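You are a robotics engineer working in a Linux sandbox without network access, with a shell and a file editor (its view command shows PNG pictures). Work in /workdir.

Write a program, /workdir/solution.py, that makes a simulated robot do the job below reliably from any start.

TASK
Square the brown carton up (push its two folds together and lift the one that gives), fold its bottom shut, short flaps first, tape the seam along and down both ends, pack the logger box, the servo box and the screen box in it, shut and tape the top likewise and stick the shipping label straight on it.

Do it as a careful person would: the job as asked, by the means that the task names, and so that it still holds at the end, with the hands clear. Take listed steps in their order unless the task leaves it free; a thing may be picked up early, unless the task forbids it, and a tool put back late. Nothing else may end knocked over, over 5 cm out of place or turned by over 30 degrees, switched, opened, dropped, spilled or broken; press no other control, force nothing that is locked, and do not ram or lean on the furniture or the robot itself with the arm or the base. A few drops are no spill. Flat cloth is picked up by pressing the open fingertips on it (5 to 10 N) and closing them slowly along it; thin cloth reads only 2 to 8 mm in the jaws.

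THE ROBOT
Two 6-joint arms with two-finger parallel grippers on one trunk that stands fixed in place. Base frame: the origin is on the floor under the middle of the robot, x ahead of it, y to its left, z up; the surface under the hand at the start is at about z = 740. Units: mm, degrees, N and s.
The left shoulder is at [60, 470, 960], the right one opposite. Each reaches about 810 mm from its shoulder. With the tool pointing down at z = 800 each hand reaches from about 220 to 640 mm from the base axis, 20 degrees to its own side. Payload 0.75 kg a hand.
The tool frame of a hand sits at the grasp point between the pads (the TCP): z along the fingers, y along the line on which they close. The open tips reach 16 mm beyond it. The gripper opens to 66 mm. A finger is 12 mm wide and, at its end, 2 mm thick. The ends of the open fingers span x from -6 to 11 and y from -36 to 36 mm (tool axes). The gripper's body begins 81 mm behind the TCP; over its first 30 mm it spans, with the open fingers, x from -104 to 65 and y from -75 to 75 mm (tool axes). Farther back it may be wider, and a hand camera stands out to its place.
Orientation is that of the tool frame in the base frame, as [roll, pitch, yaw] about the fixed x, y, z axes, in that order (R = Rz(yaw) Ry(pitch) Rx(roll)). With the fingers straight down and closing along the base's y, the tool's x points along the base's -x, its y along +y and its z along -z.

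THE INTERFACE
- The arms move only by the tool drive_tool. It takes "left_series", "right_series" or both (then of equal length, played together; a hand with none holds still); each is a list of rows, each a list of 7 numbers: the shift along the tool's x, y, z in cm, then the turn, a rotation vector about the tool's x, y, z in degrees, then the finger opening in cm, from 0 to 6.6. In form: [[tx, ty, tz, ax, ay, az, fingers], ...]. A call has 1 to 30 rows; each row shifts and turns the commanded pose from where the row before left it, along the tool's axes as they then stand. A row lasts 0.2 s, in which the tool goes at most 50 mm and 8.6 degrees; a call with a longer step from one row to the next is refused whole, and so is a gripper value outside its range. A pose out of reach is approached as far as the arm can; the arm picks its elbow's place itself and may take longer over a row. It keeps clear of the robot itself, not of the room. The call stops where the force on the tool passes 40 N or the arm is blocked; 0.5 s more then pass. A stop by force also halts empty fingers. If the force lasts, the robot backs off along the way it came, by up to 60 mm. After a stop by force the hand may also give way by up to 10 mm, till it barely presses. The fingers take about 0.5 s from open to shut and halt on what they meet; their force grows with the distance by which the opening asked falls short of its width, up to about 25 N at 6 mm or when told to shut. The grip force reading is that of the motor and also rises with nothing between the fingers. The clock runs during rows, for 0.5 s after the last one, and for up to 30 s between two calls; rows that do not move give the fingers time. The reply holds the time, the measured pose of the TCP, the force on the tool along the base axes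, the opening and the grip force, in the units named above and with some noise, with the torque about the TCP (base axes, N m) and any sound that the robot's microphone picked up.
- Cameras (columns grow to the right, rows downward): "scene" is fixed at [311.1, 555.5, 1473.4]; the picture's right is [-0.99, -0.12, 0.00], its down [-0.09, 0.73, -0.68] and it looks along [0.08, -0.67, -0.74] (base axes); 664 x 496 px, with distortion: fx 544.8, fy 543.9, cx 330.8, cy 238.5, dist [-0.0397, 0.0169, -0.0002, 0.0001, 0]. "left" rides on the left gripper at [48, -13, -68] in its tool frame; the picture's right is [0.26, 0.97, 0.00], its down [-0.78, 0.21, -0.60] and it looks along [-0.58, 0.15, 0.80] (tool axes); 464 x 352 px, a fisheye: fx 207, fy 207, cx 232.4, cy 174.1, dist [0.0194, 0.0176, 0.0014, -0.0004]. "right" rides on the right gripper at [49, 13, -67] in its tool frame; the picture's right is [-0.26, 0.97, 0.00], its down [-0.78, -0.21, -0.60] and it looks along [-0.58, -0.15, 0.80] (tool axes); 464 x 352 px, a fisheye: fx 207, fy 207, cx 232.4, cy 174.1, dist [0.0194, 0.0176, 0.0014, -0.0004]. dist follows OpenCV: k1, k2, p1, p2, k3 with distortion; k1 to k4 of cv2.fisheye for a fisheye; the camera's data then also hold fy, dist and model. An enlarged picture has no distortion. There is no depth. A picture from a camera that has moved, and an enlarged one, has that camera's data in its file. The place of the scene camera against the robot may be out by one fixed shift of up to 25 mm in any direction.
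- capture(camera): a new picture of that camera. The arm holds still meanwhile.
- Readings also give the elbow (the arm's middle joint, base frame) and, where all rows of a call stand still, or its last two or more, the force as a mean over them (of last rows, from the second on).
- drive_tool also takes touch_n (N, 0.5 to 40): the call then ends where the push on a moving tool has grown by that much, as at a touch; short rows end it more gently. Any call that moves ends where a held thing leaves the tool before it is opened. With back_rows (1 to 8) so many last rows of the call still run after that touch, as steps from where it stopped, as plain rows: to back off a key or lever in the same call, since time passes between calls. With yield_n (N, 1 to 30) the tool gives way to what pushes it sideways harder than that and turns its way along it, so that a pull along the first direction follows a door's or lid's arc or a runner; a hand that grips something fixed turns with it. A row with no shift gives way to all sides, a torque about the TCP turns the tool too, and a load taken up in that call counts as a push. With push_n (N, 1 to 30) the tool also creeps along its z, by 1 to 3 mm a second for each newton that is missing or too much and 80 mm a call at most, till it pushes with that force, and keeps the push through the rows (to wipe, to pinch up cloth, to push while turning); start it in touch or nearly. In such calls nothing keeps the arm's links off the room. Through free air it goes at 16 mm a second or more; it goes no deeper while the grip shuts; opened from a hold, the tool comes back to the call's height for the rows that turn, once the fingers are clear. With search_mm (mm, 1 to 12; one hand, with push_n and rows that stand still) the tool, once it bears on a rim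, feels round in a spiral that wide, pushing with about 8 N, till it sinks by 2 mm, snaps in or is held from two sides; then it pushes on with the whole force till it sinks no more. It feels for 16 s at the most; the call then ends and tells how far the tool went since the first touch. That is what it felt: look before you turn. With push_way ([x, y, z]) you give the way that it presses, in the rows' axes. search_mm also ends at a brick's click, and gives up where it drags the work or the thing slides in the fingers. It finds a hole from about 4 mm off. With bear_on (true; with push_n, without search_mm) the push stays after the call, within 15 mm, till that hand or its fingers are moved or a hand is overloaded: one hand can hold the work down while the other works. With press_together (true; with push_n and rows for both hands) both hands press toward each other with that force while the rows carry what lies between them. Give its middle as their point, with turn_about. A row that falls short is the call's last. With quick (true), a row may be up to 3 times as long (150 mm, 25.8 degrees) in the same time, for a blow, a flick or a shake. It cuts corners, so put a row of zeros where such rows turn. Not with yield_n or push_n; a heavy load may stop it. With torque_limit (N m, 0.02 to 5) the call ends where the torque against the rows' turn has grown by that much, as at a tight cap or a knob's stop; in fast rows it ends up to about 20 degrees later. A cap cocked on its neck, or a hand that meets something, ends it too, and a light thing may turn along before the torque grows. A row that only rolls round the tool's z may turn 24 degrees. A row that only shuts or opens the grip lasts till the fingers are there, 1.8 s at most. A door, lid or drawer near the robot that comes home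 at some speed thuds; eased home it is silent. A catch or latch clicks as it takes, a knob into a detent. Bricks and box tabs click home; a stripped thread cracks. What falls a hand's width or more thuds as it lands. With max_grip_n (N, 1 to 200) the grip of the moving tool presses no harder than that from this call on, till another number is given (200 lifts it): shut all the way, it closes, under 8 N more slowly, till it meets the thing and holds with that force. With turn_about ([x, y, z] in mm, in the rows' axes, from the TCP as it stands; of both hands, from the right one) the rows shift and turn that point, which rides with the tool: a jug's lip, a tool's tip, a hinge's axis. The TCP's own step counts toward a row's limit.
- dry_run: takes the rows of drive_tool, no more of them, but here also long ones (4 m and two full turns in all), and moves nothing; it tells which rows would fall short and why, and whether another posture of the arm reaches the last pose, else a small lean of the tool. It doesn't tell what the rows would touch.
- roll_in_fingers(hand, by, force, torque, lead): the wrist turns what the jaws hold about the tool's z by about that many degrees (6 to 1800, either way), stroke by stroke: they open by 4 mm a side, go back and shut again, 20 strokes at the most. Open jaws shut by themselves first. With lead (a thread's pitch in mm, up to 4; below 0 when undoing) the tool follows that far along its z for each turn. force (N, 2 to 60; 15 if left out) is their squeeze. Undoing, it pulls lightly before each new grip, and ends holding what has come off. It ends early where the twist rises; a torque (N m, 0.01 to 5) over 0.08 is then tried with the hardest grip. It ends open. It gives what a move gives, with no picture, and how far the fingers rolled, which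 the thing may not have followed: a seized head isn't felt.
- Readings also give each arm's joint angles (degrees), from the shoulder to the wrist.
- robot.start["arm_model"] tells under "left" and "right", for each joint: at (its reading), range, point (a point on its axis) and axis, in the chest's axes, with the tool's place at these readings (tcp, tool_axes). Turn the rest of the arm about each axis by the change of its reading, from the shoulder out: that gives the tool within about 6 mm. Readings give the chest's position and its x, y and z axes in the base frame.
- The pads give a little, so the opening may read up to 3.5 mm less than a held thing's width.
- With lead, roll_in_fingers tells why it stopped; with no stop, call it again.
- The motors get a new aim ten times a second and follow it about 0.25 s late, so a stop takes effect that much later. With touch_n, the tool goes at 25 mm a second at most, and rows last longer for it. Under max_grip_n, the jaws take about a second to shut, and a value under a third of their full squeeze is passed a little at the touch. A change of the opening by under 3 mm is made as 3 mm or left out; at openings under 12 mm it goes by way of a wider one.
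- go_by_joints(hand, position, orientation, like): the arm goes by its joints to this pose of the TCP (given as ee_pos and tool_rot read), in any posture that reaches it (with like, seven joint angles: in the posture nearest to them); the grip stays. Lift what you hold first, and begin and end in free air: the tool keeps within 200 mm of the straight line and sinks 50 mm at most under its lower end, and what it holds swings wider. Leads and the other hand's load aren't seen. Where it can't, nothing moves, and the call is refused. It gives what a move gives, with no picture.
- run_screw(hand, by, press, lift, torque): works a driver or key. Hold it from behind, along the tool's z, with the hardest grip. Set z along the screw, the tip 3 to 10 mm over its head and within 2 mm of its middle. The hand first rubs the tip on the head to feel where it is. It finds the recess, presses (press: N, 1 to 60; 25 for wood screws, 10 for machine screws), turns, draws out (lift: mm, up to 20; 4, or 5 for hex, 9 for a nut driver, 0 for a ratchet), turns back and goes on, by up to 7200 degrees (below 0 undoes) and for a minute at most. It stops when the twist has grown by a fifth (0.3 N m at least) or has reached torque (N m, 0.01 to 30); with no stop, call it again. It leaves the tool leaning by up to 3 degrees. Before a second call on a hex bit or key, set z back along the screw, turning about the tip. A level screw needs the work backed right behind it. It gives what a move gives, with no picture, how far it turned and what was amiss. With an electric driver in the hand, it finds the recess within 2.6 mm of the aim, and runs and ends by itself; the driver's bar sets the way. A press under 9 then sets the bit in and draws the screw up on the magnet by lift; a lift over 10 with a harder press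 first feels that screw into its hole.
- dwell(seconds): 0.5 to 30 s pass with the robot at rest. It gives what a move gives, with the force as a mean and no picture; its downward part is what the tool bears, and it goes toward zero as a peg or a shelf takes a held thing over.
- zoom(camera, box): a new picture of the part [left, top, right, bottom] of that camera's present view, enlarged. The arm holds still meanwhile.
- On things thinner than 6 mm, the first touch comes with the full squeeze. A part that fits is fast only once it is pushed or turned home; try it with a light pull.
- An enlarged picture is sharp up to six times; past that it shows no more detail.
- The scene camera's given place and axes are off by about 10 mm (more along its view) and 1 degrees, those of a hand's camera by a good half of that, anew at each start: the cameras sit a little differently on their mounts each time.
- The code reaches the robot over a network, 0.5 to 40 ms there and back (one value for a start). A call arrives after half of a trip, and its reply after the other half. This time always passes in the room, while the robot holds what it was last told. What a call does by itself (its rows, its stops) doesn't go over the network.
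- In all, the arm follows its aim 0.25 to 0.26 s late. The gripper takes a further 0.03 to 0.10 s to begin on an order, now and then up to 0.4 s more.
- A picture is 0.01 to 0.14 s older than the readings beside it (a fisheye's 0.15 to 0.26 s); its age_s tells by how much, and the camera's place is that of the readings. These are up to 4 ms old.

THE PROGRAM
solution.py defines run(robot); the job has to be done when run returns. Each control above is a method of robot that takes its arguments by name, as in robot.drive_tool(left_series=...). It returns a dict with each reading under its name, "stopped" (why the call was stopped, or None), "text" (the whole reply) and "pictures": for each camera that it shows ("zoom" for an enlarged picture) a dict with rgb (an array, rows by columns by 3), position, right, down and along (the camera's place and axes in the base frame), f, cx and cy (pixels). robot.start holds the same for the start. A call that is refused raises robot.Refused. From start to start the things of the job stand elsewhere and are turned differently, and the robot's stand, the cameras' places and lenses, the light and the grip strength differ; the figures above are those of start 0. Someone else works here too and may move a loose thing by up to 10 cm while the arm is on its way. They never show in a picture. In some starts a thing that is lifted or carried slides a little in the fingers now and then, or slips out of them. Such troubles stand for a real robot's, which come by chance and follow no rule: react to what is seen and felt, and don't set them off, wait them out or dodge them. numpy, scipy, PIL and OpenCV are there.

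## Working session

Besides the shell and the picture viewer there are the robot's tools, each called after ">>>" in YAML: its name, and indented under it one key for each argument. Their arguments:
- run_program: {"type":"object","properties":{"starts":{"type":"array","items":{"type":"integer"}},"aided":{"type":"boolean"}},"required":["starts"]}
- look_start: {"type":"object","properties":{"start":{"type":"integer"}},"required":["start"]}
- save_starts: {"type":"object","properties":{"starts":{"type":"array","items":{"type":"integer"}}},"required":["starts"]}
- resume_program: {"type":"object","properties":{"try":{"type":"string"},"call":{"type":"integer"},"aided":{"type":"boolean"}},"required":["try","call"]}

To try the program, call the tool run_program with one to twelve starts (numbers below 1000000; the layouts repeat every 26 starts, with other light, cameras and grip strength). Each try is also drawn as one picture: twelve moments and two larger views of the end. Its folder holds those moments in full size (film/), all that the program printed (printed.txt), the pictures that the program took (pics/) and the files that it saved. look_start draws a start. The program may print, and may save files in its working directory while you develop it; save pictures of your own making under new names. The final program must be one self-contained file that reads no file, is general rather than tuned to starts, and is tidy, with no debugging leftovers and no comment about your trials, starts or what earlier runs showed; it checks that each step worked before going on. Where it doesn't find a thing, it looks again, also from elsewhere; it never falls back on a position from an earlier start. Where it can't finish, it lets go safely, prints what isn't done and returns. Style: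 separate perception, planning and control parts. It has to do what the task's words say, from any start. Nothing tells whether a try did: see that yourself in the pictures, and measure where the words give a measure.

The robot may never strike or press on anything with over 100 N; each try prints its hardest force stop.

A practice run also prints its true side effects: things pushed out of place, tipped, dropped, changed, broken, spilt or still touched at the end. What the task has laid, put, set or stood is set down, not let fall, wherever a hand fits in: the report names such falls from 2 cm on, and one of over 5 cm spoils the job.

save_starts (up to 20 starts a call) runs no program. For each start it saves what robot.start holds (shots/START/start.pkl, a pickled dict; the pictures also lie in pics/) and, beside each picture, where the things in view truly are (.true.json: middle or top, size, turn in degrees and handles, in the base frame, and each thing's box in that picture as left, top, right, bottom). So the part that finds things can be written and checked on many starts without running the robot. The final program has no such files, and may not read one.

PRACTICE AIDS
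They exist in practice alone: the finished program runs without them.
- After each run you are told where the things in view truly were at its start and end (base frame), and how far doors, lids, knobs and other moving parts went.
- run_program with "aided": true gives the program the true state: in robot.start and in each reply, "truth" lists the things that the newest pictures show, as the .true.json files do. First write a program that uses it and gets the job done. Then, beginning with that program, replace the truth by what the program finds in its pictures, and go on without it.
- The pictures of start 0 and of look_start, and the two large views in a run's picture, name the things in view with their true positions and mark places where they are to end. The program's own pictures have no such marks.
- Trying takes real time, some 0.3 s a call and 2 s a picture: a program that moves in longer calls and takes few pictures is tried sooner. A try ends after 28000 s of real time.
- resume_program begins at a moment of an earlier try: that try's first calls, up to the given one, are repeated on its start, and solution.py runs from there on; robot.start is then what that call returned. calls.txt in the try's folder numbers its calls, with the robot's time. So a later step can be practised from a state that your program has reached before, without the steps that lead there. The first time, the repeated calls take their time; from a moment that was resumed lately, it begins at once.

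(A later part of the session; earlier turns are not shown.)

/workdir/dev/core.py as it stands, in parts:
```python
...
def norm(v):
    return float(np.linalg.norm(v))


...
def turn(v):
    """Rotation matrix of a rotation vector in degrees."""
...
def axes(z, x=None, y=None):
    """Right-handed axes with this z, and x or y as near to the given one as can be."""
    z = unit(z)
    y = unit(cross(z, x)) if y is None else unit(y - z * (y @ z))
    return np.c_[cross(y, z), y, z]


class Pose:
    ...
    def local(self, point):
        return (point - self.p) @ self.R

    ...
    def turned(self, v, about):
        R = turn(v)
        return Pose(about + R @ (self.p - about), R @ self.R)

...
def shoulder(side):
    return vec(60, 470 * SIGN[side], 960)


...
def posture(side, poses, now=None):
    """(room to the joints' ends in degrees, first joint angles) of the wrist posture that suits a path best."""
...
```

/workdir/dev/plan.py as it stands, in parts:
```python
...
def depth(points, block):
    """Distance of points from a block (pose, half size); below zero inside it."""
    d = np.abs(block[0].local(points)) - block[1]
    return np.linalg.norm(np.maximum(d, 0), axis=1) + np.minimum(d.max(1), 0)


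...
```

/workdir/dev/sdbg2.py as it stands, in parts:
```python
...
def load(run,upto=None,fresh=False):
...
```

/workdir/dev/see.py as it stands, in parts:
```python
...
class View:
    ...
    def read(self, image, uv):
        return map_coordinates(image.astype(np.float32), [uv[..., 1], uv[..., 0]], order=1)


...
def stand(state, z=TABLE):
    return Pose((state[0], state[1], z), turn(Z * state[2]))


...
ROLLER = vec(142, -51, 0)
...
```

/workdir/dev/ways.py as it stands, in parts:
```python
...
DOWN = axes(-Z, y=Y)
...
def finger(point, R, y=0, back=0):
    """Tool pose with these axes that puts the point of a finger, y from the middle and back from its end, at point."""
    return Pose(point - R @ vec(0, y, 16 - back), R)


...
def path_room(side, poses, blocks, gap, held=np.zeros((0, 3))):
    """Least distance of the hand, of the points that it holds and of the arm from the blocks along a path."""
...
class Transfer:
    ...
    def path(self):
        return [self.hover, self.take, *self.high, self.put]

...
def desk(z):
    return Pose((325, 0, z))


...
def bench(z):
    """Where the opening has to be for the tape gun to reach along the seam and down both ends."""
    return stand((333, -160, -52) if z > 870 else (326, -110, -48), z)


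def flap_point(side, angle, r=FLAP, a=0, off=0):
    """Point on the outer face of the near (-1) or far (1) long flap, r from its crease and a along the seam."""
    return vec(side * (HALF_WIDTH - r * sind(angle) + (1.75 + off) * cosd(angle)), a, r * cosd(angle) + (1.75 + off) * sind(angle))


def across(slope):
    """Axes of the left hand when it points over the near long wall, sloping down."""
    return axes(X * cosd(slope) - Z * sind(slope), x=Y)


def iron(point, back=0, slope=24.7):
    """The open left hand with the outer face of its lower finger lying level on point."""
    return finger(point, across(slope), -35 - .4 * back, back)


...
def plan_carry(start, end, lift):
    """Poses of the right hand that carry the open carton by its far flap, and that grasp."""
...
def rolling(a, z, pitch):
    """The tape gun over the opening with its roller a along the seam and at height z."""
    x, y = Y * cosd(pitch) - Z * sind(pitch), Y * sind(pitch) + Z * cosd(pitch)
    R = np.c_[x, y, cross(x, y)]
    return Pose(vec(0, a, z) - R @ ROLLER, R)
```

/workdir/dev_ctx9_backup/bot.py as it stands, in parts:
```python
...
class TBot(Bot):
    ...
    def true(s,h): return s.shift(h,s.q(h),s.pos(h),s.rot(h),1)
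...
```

View /workdir/tmp/m.png

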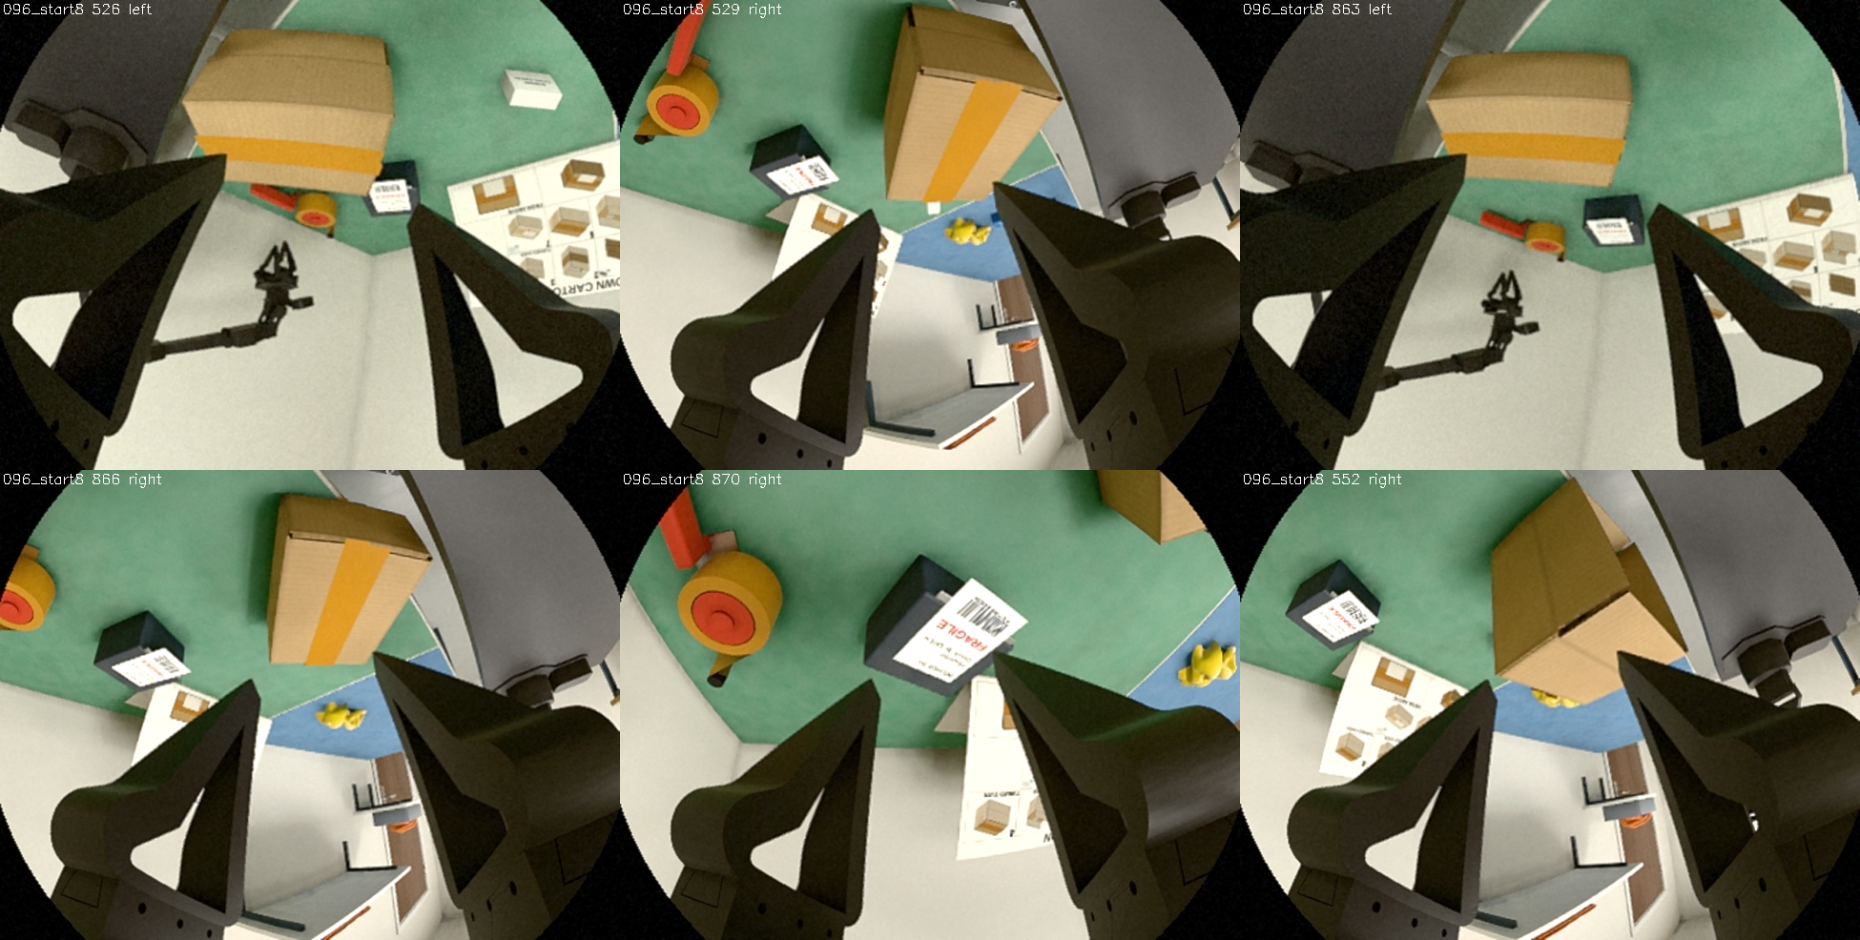

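```bash
cd /workdir && cat > tmp/b1.py <<'E'
import sys; sys.path.insert(0,'/workdir/dev')
from ways import *
np.set_printoptions(precision=1,suppress=True,linewidth=200)
H=Pose((-39,17,31),turn(Y*39)@DOWN)
def gun(ip): return H@Pose().turned(Z*ip,H.local(np.zeros(3)))
def hand(top,a,z,p,ip): return top@rolling(a,z,p)@gun(ip).inv()
def info(P):
    q=ik('right',P,vec(0,0,0,0,90,0),None)
    if q is None: return 'none'
    w=norm(P.at(0,0,-HAND)-shoulder('right'))
    return f"{q} w{w:.0f} body{norm(P.at(20,43,-127)-vec(58,-488,914)):.0f} tcp{P.p}"
for z in (906,833):
    top=bench(z); print(z)
    for a,zz,p,ip in ((125,-48,76,6),(125,-48,79,6),(125,-48,83,6),(125,0,79,6),(140,-48,79,6),(-125,-7,43,-6),(-145,-7,43,-6),(-125,-52,43,-6),(-145,-52,43,-6),(-125,-52,35,-6),(-125,-7,35,-6)):
        print(a,zz,p,ip,info(hand(top,a,zz,p,ip)))
print(H.local(np.zeros(3)), gun(6).at(ROLLER)-gun(0).at(ROLLER))
E
python tmp/b1.py; grep -n "tape gun" runs/096_start0/log.txt | head; sed -n '/taping the bottom/,$p' runs/096_start0/log.txt | cut -c1-150 | head -30
```

```text
906
125 -48 76 6 [29.1 31.1 60.6 51.4 90.9 76.8] w551 body608 tcp[ 420.7  -90.9 1052.3]
125 -48 79 6 [29.4 35.4 53.  51.2 94.6 81.9] w566 body622 tcp[ 428.7  -84.7 1052.8]
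125 -48 83 6 [ 29.7  42.6  40.1  51.6 100.4  89.7] w587 body640 tcp[ 439.4  -76.3 1052.5]
125 0 79 6 [ 29.4  37.3  40.4  52.3 101.2  90.4] w587 body642 tcp[ 428.7  -84.7 1100.8]
140 -48 79 6 [29.6 40.  44.9 51.4 96.6 84.8] w580 body636 tcp[ 440.5  -75.4 1052.8]
-125 -7 43 -6 [-13.  -49.9 153.2  63.7 101.2  10.9] w198 body265 tcp[ 141.9 -308.7 1054.7]
-145 -7 43 -6 [-23.  -53.3 154.3  60.9 110.9   8.3] w193 body256 tcp[ 126.2 -321.  1054.7]
-125 -52 43 -6 [-13.  -45.  160.5  62.1  95.6  -0.1] w161 body226 tcp[ 141.9 -308.7 1009.7]
-145 -52 43 -6 [-23.  -48.8 161.9  57.5 104.7  -2.6] w154 body215 tcp[ 126.2 -321.  1009.7]
-125 -52 35 -6 [-28.9 -44.1 167.3  56.9 104.5 -19.3] w126 body187 tcp[ 125.8 -321.3  991.9]
-125 -7 35 -6 [-28.9 -52.  160.3  61.2 112.2  -5.8] w162 body227 tcp[ 125.8 -321.3 1036.9]
833
125 -48 76 6 [35.  40.4 58.4 51.7 85.  72.5] w556 body616 tcp[408.6 -35.  979.3]
125 -48 79 6 [35.2 44.9 49.9 51.1 89.1 78.1] w572 body630 tcp[416.2 -28.2 979.8]
125 -48 83 6 [35.5 53.  34.6 51.  95.9 87. ] w593 body649 tcp[426.3 -19.1 979.5]
125 0 79 6 [35.2 44.8 40.8 51.3 94.8 85.2] w586 body645 tcp[ 416.2  -28.2 1027.8]
140 -48 79 6 [35.4 49.9 40.5 51.1 91.7 81.6] w586 body645 tcp[427.3 -18.1 979.8]
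-125 -7 43 -6 [  7.8 -34.6 162.4  71.4  77.5  -5.6] w152 body226 tcp[ 145.8 -271.7  981.7]
-145 -7 43 -6 [  1.4 -39.8 164.7  67.4  83.4  -4.7] w140 body213 tcp[ 130.9 -285.   981.7]
-125 -52 43 -6 [  7.8 -20.8 167.1  76.2  72.3 -24. ] w127 body197 tcp[ 145.8 -271.7  936.7]
-145 -52 43 -6 [  1.4 -25.2 169.8  70.8  76.3 -23.5] w113 body181 tcp[ 130.9 -285.   936.7]
-125 -52 35 -6 [ -2.6 -10.8 173.3  75.7  75.8 -48.9] w95 body156 tcp[ 130.5 -285.4  918.9]
-125 -7 35 -6 [ -2.6 -32.5 169.8  71.2  83.1 -24.3] w113 body185 tcp[ 130.5 -285.4  963.9]
[-49.8 -17.   -0.5] [-1.9 20.2  1.6]
5:[66 74s]   see tape gun [456.9 -505.2 3.8] share 0.58 err [-1.1 -4.2 0.8] z769 t0
81:[238 342s] ===== bringing the carton to the tape gun
99:[295 413s] ===== taking the tape gun
101:[300 418s]   see tape gun [456.7 -504.2 3.9] share 0.64 err [-1.3 -3.2 0.9] z769 t0
128:[347 477s] FAILED taping the bottom: the tape gun is stopped
[312 433s] ===== taping the bottom
[319 445s]    gun p[-38 19 30] pv39 ip-0.2 roller[-12 139 -50] ph78 gap22 c[337.0 -158.6 861.0] fw[294 -97 861] u-142.0/-0.00 vz-1.00 th87.4 bot 89 90
[320 449s] >> heard: rip, rip, rip
[320 449s] roll [45.0 13.3 78.0 90.0 11.0] [0.2 48.9 13.1] [14.6 7.8 6.3] [0.3 -1.0 0.7]
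[323 450s]    gun p[-38 28 29] pv38 ip9.9 roller[-9 84 14] ph67 gap24 c[337.0 -158.5 861.0] fw[294 -97 861] u-142.0/-0.00 vz-1.00 th87.4 bot 90 90 90 
[326 457s] >> heard: rip, rip
[326 457s] roll [-75.0 13.3 78.0 90.0 11.0] [0.5 -72.2 14.1] [9.0 5.9 5.9] [0.5 -1.1 0.8]
[334 465s]    gun p[-39 27 29] pv39 ip9.0 roller[-11 -40 14] ph68 gap24 c[337.7 -159.5 861.1] fw[294 -98 861] u-142.1/0.00 vz-1.00 th87.4 bot 90 90 90
[335 466s] >> heard: rip
[335 466s] roll [-95.0 10.0 68.0 90.0 10.0] [-0.2 -93.8 9.8] [8.2 2.3 5.4] [0.0 -0.2 -0.0]
[336 467s] >> heard: rip
[336 467s] roll [-104.0 10.0 68.0 90.0 10.0] [0.2 -103.5 10.1] [8.0 5.4 3.3] [0.0 -0.2 0.3]
[337 468s] roll [-108.0 10.0 68.0 90.0 10.0] [-0.3 -107.7 10.0] [7.9 4.7 2.7] [-0.0 -0.3 0.5]
[338 468s] roll [-112.0 10.0 68.0 90.0 10.0] [-0.3 -111.9 10.1] [6.8 4.0 2.8] [0.1 -0.3 0.4]
[339 469s] roll [-116.0 10.0 68.0 90.0 10.0] [-0.7 -116.1 10.1] [7.7 4.4 3.0] [0.1 -0.3 0.4]
[340 470s] >> heard: rip
[340 470s] roll [-120.0 10.0 68.0 90.0 10.0] [-0.4 -120.2 10.2] [7.1 5.0 4.2] [0.1 -0.3 0.4]
[341 471s] roll [-124.0 10.0 68.0 90.0 10.0] [0.5 -124.1 10.2] [6.9 4.9 3.6] [0.1 -0.2 0.4]
[342 471s] roll [-128.0 10.0 68.0 90.0 10.0] [0.1 -128.5 10.3] [8.7 3.6 3.7] [0.1 -0.2 0.4]
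[343 472s] roll [-132.0 10.0 68.0 90.0 10.0] [-0.6 -132.6 10.2] [7.4 3.5 3.6] [0.1 -0.3 0.4]
[346 473s]    gun p[-39 26 30] pv39 ip8.1 roller[-13 -104 14] ph60 gap24 c[337.8 -159.6 861.1] fw[294 -98 861] u-142.0/0.00 vz-1.00 th87.4 bot 90 90 9
[346 473s] slip 6.57
[347 477s] STOP stopped in row 16 (right hand): the force on the tool passed its limit at 41 N (the readings are from after th
[347 477s] FAILED taping the bottom: the tape gun is stopped
```

```bash
cd /workdir && cat tmp/plan1.py; python - <<'E'
import json,glob
for i in range(26):
    T={}
    for f in glob.glob(f'shots/{i}/pics/*.true.json')+glob.glob(f'shots/{i}/*.true.json'):
        d=json.load(open(f))
        for t in (d if isinstance(d,list) else d.get('things',[])): T[t['name']]=t
    print(i,' | '.join(f"{n[:9]} {[round(x) for x in t.get('centre',t.get('middle',[0]))[:2]]} {round(t.get('yaw',0))}" for n,t in T.items() if 'carton' not in n and 'box' not in n))
E
```

```text
"""offline check of staging/slide plans on all layouts from truth"""
import sys,json,glob,time; sys.path.insert(0,'/workdir/dev')
from har import *
def scene(i):
    t={}
    for f in glob.glob(f'/workdir/shots/{i}/pics/*.true.json'):
        for k in json.load(open(f))['things']: t[k['name']]=k
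    S=Scene(); g=lambda n:vec(*t['brown carton '+n]['centre'][:2])
    u=unit(g('back wall')-g('left wall')); S['carton'].state=vec(*(g('back wall')-150*u),atand(u[1],u[0]),2.5); S.known.add('carton')
    for n in ('label','tape gun',*BOXES):
        k=t.get(TN.get(n,n))
        if k: S[n].state=vec(*k['centre'][:2],k['yaw']+(90 if n=='label' or (n in BOXES and k['size'][1]>k['size'][0]) else 0)); S.known.add(n)
    return S
if __name__=='__main__':
  for i in map(int,sys.argv[1:]) if sys.argv[1:] else range(26):
    S=scene(i); t0=time.time(); out=[]
    box=lambda n:S[n].shape(S[n].state)[0][0]
    foot=lambda n:np.c_[box(n).at(corners(BOXES[n][0]/2)),np.zeros(30)]
    bare=lambda p: not((p[:,0]>465)&(p[:,1]>255)&(p[:,1]<475)).any()
    def stage(names,res):
        while names:
            carton=S.blocks(*(n for n in S.things if n!='carton'))
            n,w=next(((n,w) for n,w in((n,plan_staging(n,box(n),S.blocks(n,'carton'),carton,res,bare)) for n in names) if w),(None,None))
            if not w:
                n,w=next(((n,w) for n,w in((n,plan_drag(n,box(n),S.blocks(n))) for n in names) if w),(None,None))
                if not w or len(out)>8: out.append(f'STUCK{names}'); break
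                S[n].state=S[n].state+w[2]*.85; out.append(f"DRAG {n[:3]}:{w[0][0]}t{np.degrees(np.arccos(-w[1].R[2,2])):.0f}{f0(w[2][:2])}")
                if plan_packing(n,box(n),desk(833),S.blocks(n,'carton')): names.remove(n)
                continue
            out.append(f"{n[:3]}:{w.side[0]}t{np.degrees(np.arccos(-w.take.R[2,2])):.0f}r{w.room:.0f}h{w.high[-1].p[2]-w.put.p[2]:.0f}{f0(w.end.p[:2])}"); names.remove(n); S[n].state=vec(*w.end.p[:2],atand(w.end.R[1,0],w.end.R[0,0]))
    start=stand(S['carton'].state); g,end=plan_slide(start,S.blocks('carton',*BOXES)); res=WORK+[(p@Pose((35,0,0)),vec(270,125,100)) for p in slide_way(start,end)]
    stage([n for n in BOXES if clearance(foot(n),res)<3],res)
    way=slide_way(start,end)
    out.append(f"| v{g['right'].at(0,0,16)[1]:.0f} "+' '.join(f"r{posture(s,[p@g[s] for p in way])[0]:.0f}c{path_room(s,[p@g[s] for p in way],S.blocks('carton'),0):.0f}" for s in SIDES)+' |')
    S['carton'].state[:3]=(330,80,-90)
    stage([n for n in BOXES if clearance(foot(n),WORK)<0 or not plan_packing(n,box(n),desk(833),S.blocks(n,'carton'))],WORK)
    out.append('sq %.0f'%path_room('right',[FLAT@fold_tips('right',14,0)],S.blocks('carton'),0))
    out.append(''.join((w.side[0] if (w:=plan_packing(n,box(n),desk(833),S.blocks(n,'carton'))) else '-') for n in BOXES))
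    print(i,*out,f'{time.time()-t0:.0f}s',flush=True)
0 shipping  [539, -321] -87 | label fee [565, -320] -87 | red tape  [458, -501] 3
1 shipping  [603, -262] -72 | label fee [628, -254] -72 | red tape  [548, -480] 13
2 shipping  [630, -346] -84 | red tape  [432, -519] -2 | label fee [656, -343] -84
3 shipping  [630, -380] -90 | red tape  [449, -546] 10 | label fee [656, -380] -90
4 shipping  [626, -242] -108 | label fee [651, -249] -108 | red tape  [497, -474] -11
5 shipping  [562, -310] -98 | label fee [588, -313] -98 | red tape  [451, -471] -3
6 shipping  [580, -430] -90 | red tape  [385, -601] 3 | label fee [606, -430] -90
7 shipping  [628, -236] -84 | label fee [654, -233] -84 | red tape  [498, -458] 16
8 shipping  [612, -223] -118 | label fee [635, -235] -118
9 shipping  [630, -280] -90 | red tape  [449, -446] 10 | label fee [656, -280] -90
10 shipping  [621, -350] -83 | red tape  [454, -506] 3 | label fee [647, -347] -83
11 shipping  [669, -407] -95 | red tape  [442, -580] 2
12 shipping  [566, -303] -71 | label fee [590, -295] -71 | red tape  [493, -520] 9
13 shipping  [611, -282] -85 | label fee [637, -280] -85 | red tape  [460, -550] 35
14 shipping  [590, -321] -97 | yellow cl [577, 343] 0 | label fee [616, -325] -97
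15 shipping  [630, -280] -90 | red tape  [449, -446] 10 | label fee [656, -280] -90
16 shipping  [626, -237] -110 | yellow cl [627, 393] 0 | label fee [650, -246] -110
17 shipping  [630, -280] -90 | red tape  [449, -446] 10 | label fee [656, -280] -90
18 shipping  [580, -280] -90
19 shipping  [630, -380] -90 | red tape  [449, -546] 10 | label fee [656, -380] -90
20 shipping  [564, -253] -79 | label fee [589, -248] -79
21 shipping  [488, -264] -96 | label fee [514, -267] -96 | red tape  [468, -452] -15
22 shipping  [617, -226] -98 | yellow cl [627, 393] 0 | label fee [643, -230] -98
23 shipping  [601, -243] -92 | label fee [627, -243] -92 | red tape  [547, -490] 7
24 shipping  [578, -311] -91 | label fee [604, -311] -91 | red tape  [418, -528] 20
25 shipping  [673, -308] -95 | red tape  [427, -425] 12
```

```bash
cd /workdir && cat tmp/lay.py | head -30; ls tmp | head -80
```

```text
import json,glob,numpy as np,cv2
S=.26
tiles=[]
for s in range(26):
    th={}
    for f in glob.glob(f'shots/{s}/pics/*.true.json'):
        for t in json.load(open(f))['things']: th[t['name']]=t
    im=np.full((int(700*S),int(1100*S),3),255,np.uint8)
    px=lambda p:np.c_[(400-p[:,1])*S,(800-p[:,0])*S].astype(np.int32)
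    def rect(c,sz,yaw,col,fill=True):
        a=np.radians(yaw); R=np.array([[np.cos(a),-np.sin(a)],[np.sin(a),np.cos(a)]])
        P=np.array([(-1,-1),(1,-1),(1,1),(-1,1)])*np.array(sz[:2])/2@R.T+c[:2]
        (cv2.fillPoly(im,[px(P)],col) if fill else cv2.polylines(im,[px(P)],True,col))
    for n,t in th.items():
        col={'logger box':(150,150,0),'servo box':(200,60,0),'screen box':(170,170,170),'label feeder':(40,40,40),'red tape gun':(0,0,220),'shipping label':(200,0,200)}.get(n)
        if col: rect(np.array(t['centre']),t['size'],t.get('yaw',0),col)
    g=lambda n:np.array(th['brown carton '+n]['centre'][:2]) if 'brown carton '+n in th else None
    u=g('back wall')-g('left wall'); u/=np.linalg.norm(u); rect(g('back wall')-75*u,(370,241),np.degrees(np.arctan2(u[1],u[0])),(90,150,200))
    rect(np.array([325,0.]),(157,227),0,(0,160,0),False); rect(np.array([318,-120.]),(157,227),-42,(0,160,0),False)
    cv2.line(im,*map(tuple,px(np.array([[190,400],[190,-700.]])).tolist()),(0,0,0))
    cv2.putText(im,str(s),(3,14),0,.5,(0,0,0)); cv2.rectangle(im,(0,0),(im.shape[1]-1,im.shape[0]-1),(0,0,0)); tiles.append(im)
tiles+=[tiles[0]*0]*4
cv2.imwrite('tmp/lay.png',np.vstack([np.hstack(tiles[i:i+5]) for i in range(0,30,5)]))
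all0.png
all1.png
b1.py
ba.py
ba0.pkl
ba15.pkl
ba2.pkl
ba2.py
ba3.pkl
ba3.py
ba4.py
c1.py
cal0.pkl
cal15.pkl
cal2.pkl
cl.py
col.py
d1.py
d2.py
fake.py
fi.py
g.py
g1.py
h.py
keep.py
lay.png
lay.py
m.png
m2.png
n.py
p1.txt
p2.txt
pl.py
plan1.py
plan2.py
plan3.py
raw.py
s10.py
s11.py
s12.py
s13.py
s14.py
s15.py
s16.py
s6.py
s7.py
s8.py
s8f.py
s9.py
scan.py
scan2.py
scan3.py
scan4.py
scan5.py
se.py
se2.py
sv.pkl
sv.py
tp.py
v.py
```

```bash
cd /workdir && cat > tmp/b2.py <<'E'
import sys; sys.path.insert(0,'/workdir/dev')
from ways import *
np.set_printoptions(precision=0,suppress=True,linewidth=200)
H=Pose((-39,17,31),turn(Y*39)@DOWN)
def gun(ip): return H@Pose().turned(Z*ip,H.local(np.zeros(3)))
def hand(top,a,z,p,ip): return top@rolling(a,z,p)@gun(ip).inv()
PL=np.array([(x,y,z) for x,y in((-1,-6.3),(-45.5,4.5),(-110,11),(-176,17),(-295,24)) for z in(-30,25)])+ROLLER
def ev(x,y,yaw,z,nearp=35):
    top=stand((x,y,yaw),z); st=[(140,-48,80,6),(125,-48,80,6),(125,0,80,6),(100,13,80,3),(-140,5,80,0),(-145,-5,nearp,-6),(-125,-52,nearp,-6),(-125,-52,50,-6),(-150,-52,50,-6)]
    P=[hand(top,*s) for s in st]; r,q=posture('right',P)
    if q is None: return None
    body=min(norm(p.at(20,43,-127)-vec(58,-488,914)) for p in P)
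    plate=min(min(depth((top@rolling(*s[:3])).at(PL),ROOM[1]).min() for s in st[5:]),path_room('right',P[5:],ROOM,22))
    upright=axes(-Z,x=-Y)
    pin=lambda angle,off=0: finger(flap_point(-1,angle,55,-40,off),across(40),-2)
    hook=lambda angle,off=0: finger(flap_point(1,angle,59,70,off),upright,18*upright[0,1])
    hold=lambda x,a,lift=0: iron(vec(x,a,2+lift))
    L=[top@p for p in(pin(45,20)+Z*100,pin(45),pin(90),hold(38,-40),hold(-70,-40,30),hold(-70,70,30),hold(25,70))]
    l,ql=posture('left',L)
    h=posture('right',[top@p for p in(hook(0,10)+Z*100,hook(0),hook(45),hook(90))])[0]
    c=posture('right',plan_carry(desk(z),top,10)[0])[0]
    w=max(norm(p.at(0,0,-HAND)-shoulder('right')) for p in P); wl=max(norm(p.at(0,0,-HAND)-shoulder('left')) for p in L)
    return np.array([r,body,plate,l,h,c,w,wl])
for z in (906,833):
  print(z,'gunroom body plate left hook carry wR wL')
  for yaw in (-50,-60,-70,-80,-90):
    best=[]
    for x in range(310,420,20):
      for y in range(-180,21,25):
        e=ev(x,y,yaw,z)
        if e is not None: best.append((min(e[0],(e[1]-194)*.7,e[2]*1.5,e[3],e[4],e[5]),x,y,e))
    for b in sorted(best,key=lambda b:-b[0])[:3]: print(yaw,round(b[0]),*b[1:])
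E
time python tmp/b2.py
```

```text
906 gunroom body plate left hook carry wR wL
-50 -1 350 -180 [  4. 192.  55.  27.  20.  55. 601. 594.]
-50 -2 310 -130 [  4. 191.  21.  56.  19.  55. 592. 536.]
-50 -4 330 -155 [  3. 189.  36.  50.  20.  55. 596. 565.]
-60 -13 370 -180 [  6. 191.  63. -13.  19.  55. 596. 587.]
-60 -28 330 -180 [-28. 180.  27.  -3.  24.  51. 564. 574.]
-60 -191 310 -105 [-191.  218.   18.   -5.   18.   55.  581.  497.]
-70 2 390 -155 [  6. 222.  76.   2.  14.  55. 598. 573.]
-70 0 390 -180 [  4. 207.  76.  -0.  18.  55. 589. 593.]
-70 -7 370 -130 [ -7. 235.  56.   1.  15.  55. 591. 541.]
-80 -216 390 -155 [-216.  253.   74.   17.   18.   54.  571.  595.]
-80 -218 390 -130 [-218.  272.   74.   20.   14.   54.  580.  576.]
-80 -225 370 -180 [-225.  233.   55.    6.   24.   54.  547.  602.]
-90 -244 390 -130 [-244.  317.   77.    9.   19.   51.  552.  601.]
-90 -246 390 -105 [-246.  339.   77.   33.   15.   51.  561.  583.]
-90 -248 390 -80 [-248.  361.   77.   35.   -0.   51.  571.  566.]
833 gunroom body plate left hook carry wR wL
-50 -17 310 -80 [ -1. 170.  -4.  23.  29.  47. 592. 483.]
-50 -24 330 -105 [  2. 160.  16.  25.  30.  47. 593. 513.]
-50 -25 370 -155 [ 11. 159.  37.  29.  30.  47. 600. 572.]
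-60 -233 410 -180 [   6.  160.   37. -233.   29.   47.  603.  598.]
-60 -233 390 -155 [   2.  161.   37. -233.   29.   47.  595.  567.]
-60 -239 370 -105 [   1.  186.   25. -239.   26.   47.  600.  513.]
-70 2 410 -130 [  2. 203.  37.  12.  25.  47. 596. 562.]
-70 2 350 -105 [  2. 211.  15.   5.  32.  47. 556. 505.]
-70 -8 410 -155 [ -1. 183.  37.   8.  29.  47. 587. 581.]
-80 24 370 -55 [ 24. 305.  20.  40.  25.  47. 567. 503.]
-80 19 370 -80 [ 19. 282.  20.  36.  29.  47. 555. 521.]
-80 17 350 -80 [ 20. 282.  12.  35.  32.  47. 539. 507.]
-90 7 410 -105 [ 14. 311.  37.   7.  30.  47. 547. 593.]
-90 -15 390 -80 [-15. 334.  29.  38.  30.  47. 540. 561.]
-90 -16 370 -105 [-16. 311.  20.  35.  35.  47. 513. 565.]
real	0m13.874s
user	0m13.835s
sys	0m0.073s
```

View /workdir/runs/096_start8/film/09_1155s.png

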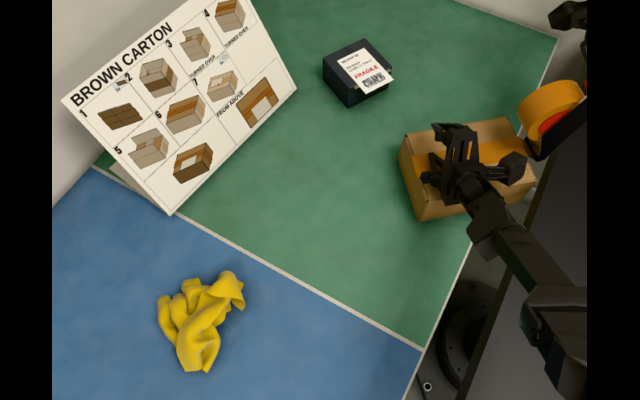

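```bash
cd /workdir && cat > tmp/b3.py <<'E'
exec(open('tmp/b2.py').read().split('for z in (906')[0])
for z,x,y,yaw in ((906,390,-130,-80),(906,400,-155,-70),(906,410,-100,-85),(833,370,-55,-80),(833,390,-70,-85)):
    top=stand((x,y,yaw),z); print(z,x,y,yaw); q=NATURAL
    for s in [(140,-48,80,6),(125,0,80,6),(-140,5,80,0),(-145,-5,43,-6),(-125,-5,43,-6),(-125,-52,43,-6),(-125,-52,35,-6)]:
        q=ik('right',hand(top,*s),q,None); print('   ',s,q)
for z in (906,833):
  print(z,'gunroom body plate left hook carry wR wL')
  best=[]
  for yaw in (-50,-60,-70,-75,-80,-85,-90):
    for x in range(330,440,20):
      for y in range(-180,21,20):
        e=ev(x,y,yaw,z,43)
        if e is not None: best.append((min(e[0],(e[1]-194)*.7,e[2]*1.5,e[3],e[4],e[5]),x,y,yaw,e))
  for b in sorted(best,key=lambda b:-b[0])[:10]: print(round(b[0]),*b[1:])
E
time python tmp/b3.py
```

```text
906 390 -130 -80
    (140, -48, 80, 6) [23. 38. 49. 49. 79. 98.]
    (125, 0, 80, 6) [ 24.  35.  45.  49.  84. 104.]
    (-140, 5, 80, 0) [ 39. -20. 116.  48.  58.  97.]
    (-145, -5, 43, -6) [ 90. -43. 150. 108. -22.  20.]
    (-125, -5, 43, -6) [ 81. -42. 150. 112. -14.  14.]
    (-125, -52, 43, -6) [ 81. -36. 157.  60. -15.  66.]
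    (-125, -52, 35, -6) [ 95. -31. 162.  58. -34.  71.]
906 400 -155 -70
    (140, -48, 80, 6) [23. 50. 27. 51. 94. 99.]
    (125, 0, 80, 6) None
    (-140, 5, 80, 0) [ 25. -17. 114.  52.  75.  80.]
    (-145, -5, 43, -6) [ 41. -60. 156.  61.  38.  50.]
    (-125, -5, 43, -6) [ 36. -54. 154.  68.  41.  41.]
    (-125, -52, 43, -6) [ 36. -49. 162.  83.  37.  22.]
    (-125, -52, 35, -6) [ 45. -55. 170.  99.  29.   3.]
906 410 -100 -85
    (140, -48, 80, 6) [ 25.  42.  41.  47.  77. 105.]
    (125, 0, 80, 6) [ 25.  40.  35.  46.  82. 111.]
    (-140, 5, 80, 0) [ 45. -14. 110.  44.  49. 106.]
    (-145, -5, 43, -6) [ 89. -29. 142.  92. -25.  39.]
    (-125, -5, 43, -6) [ 83. -28. 142.  90. -19.  39.]
    (-125, -52, 43, -6) [ 83. -22. 148.  59. -23.  72.]
    (-125, -52, 35, -6) [ 92. -17. 152.  56. -38.  75.]
833 370 -55 -80
    (140, -48, 80, 6) [31. 43. 53. 50. 67. 96.]
    (125, 0, 80, 6) [ 32.  38.  53.  49.  70. 101.]
    (-140, 5, 80, 0) [ 53.  -9. 120.  54.  38.  93.]
    (-145, -5, 43, -6) [ 96. -15. 148.  57. -32.  79.]
    (-125, -5, 43, -6) [ 90. -14. 148.  49. -28.  84.]
    (-125, -52, 43, -6) [ 90.  -4. 151.  36. -38. 100.]
    (-125, -52, 35, -6) [ 99.   4. 153.  41. -54.  97.]
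833 390 -70 -85
    (140, -48, 80, 6) [28. 41. 57. 50. 64. 96.]
    (125, 0, 80, 6) [ 29.  36.  56.  48.  67. 101.]
    (-140, 5, 80, 0) [ 52.  -8. 120.  53.  35.  96.]
    (-145, -5, 43, -6) [ 95. -12. 145.  62. -34.  76.]
    (-125, -5, 43, -6) [ 89. -12. 145.  55. -31.  80.]
    (-125, -52, 43, -6) [ 89.  -2. 148.  42. -40.  97.]
    (-125, -52, 35, -6) [ 97.   6. 150.  46. -54.  95.]
906 gunroom body plate left hook carry wR wL
12 330 -160 -50 [ 12. 226.  36.  48.  20.  55. 593. 570.]
11 410 -160 -75 [ 14. 269.  93.  11.  11.  55. 600. 600.]
11 350 -180 -50 [ 11. 231.  55.  27.  20.  55. 601. 594.]
9 390 -160 -75 [ 12. 263.  74.   9.  17.  55. 583. 587.]
5 330 -140 -50 [  5. 234.  36.  52.  17.  55. 603. 551.]
5 330 -180 -50 [  5. 221.  36.  34.  22.  53. 585. 589.]
4 390 -180 -75 [ 12. 250.  74.   4.  19.  55. 577. 603.]
3 390 -140 -70 [  4. 266.  76.   3.   9.  55. 603. 561.]
2 370 -120 -70 [ 16. 273.  56.   2.  12.  55. 595. 533.]
1 390 -160 -70 [ 14. 254.  76.   1.  15.  55. 596. 577.]
833 gunroom body plate left hook carry wR wL
27 390 -80 -85 [ 27. 322.  42.  41.  28.  47. 556. 547.]
25 370 -60 -80 [ 25. 317.  32.  39.  26.  47. 564. 506.]
23 410 -80 -85 [ 27. 326.  53.  37.  23.  47. 572. 562.]
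23 410 -100 -85 [ 23. 308.  53.  26.  27.  47. 564. 576.]
23 390 -100 -85 [ 23. 304.  42.  37.  31.  47. 547. 562.]
22 370 -40 -80 [ 29. 335.  32.  42.  22.  47. 574. 492.]
21 390 -80 -80 [ 21. 302.  42.  37.  26.  47. 571. 534.]
21 390 -60 -80 [ 25. 320.  42.  40.  21.  47. 580. 520.]
21 370 -80 -80 [ 21. 298.  32.  36.  29.  47. 555. 521.]
19 390 -120 -85 [ 19. 286.  42.  25.  33.  47. 539. 577.]
real	0m22.190s
user	0m22.198s
sys	0m0.056s
```

```bash
cd /workdir && sed -i 's/st=\[(140,-48,80,6).*$/st=[(138,-48,78,6),(125,-48,78,6),(125,0,77,6),(100,13,78,3),(-140,5,78,0),(-142,-5,nearp,-5),(-125,-48,nearp,-6),(-125,-48,50,-6),(-140,-40,50,-6)]/' tmp/b2.py && cat > tmp/b3.py <<'E'
exec(open('tmp/b2.py').read().split('for z in (906')[0])
for z in (906,833):
  print(z,'gunroom body plate left hook carry wR wL')
  best=[]
  for yaw in range(-44,-66,-3):
    for x in range(315,390,10):
      for y in range(-180,-60,10):
        e=ev(x,y,yaw,z,43)
        if e is not None: best.append((min(e[0],(e[1]-194)*.7,e[2]*1.5,e[3],e[4],e[5],(606-e[6])),x,y,yaw,e))
  for b in sorted(best,key=lambda b:-b[0])[:8]: print(round(b[0]),*b[1:])
E
time python tmp/b3.py
```

```text
906 gunroom body plate left hook carry wR wL
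18 335 -150 -50 [ 18. 235.  53.  49.  18.  55. 587. 561.]
18 355 -170 -53 [ 18. 235.  68.  31.  18.  55. 587. 582.]
18 315 -130 -47 [ 18. 237.  41.  57.  18.  52. 587. 542.]
17 345 -160 -53 [ 17. 234.  59.  34.  19.  55. 584. 569.]
17 345 -150 -53 [ 17. 238.  59.  36.  17.  55. 588. 560.]
17 325 -140 -50 [ 17. 235.  45.  54.  18.  55. 584. 549.]
17 325 -130 -50 [ 17. 239.  45.  55.  17.  55. 588. 540.]
17 315 -140 -47 [ 17. 233.  41.  56.  19.  53. 583. 552.]
833 gunroom body plate left hook carry wR wL
12 365 -160 -44 [ 22. 212.  58.  16.  30.  47. 593. 586.]
12 335 -100 -47 [ 13. 211.  33.  32.  27.  47. 594. 514.]
12 325 -90 -47 [ 12. 212.  23.  31.  27.  47. 592. 502.]
11 345 -100 -50 [ 12. 215.  38.  20.  26.  47. 595. 512.]
11 355 -140 -44 [ 20. 210.  50.  36.  29.  47. 595. 564.]
11 365 -80 -65 [ 11. 251.  37.  41.  24.  47. 582. 485.]
11 335 -110 -44 [ 16. 210.  38.  43.  28.  47. 595. 529.]
11 315 -90 -44 [ 13. 209.  18.  40.  28.  47. 592. 505.]
real	0m44.164s
user	0m43.985s
sys	0m0.072s
```

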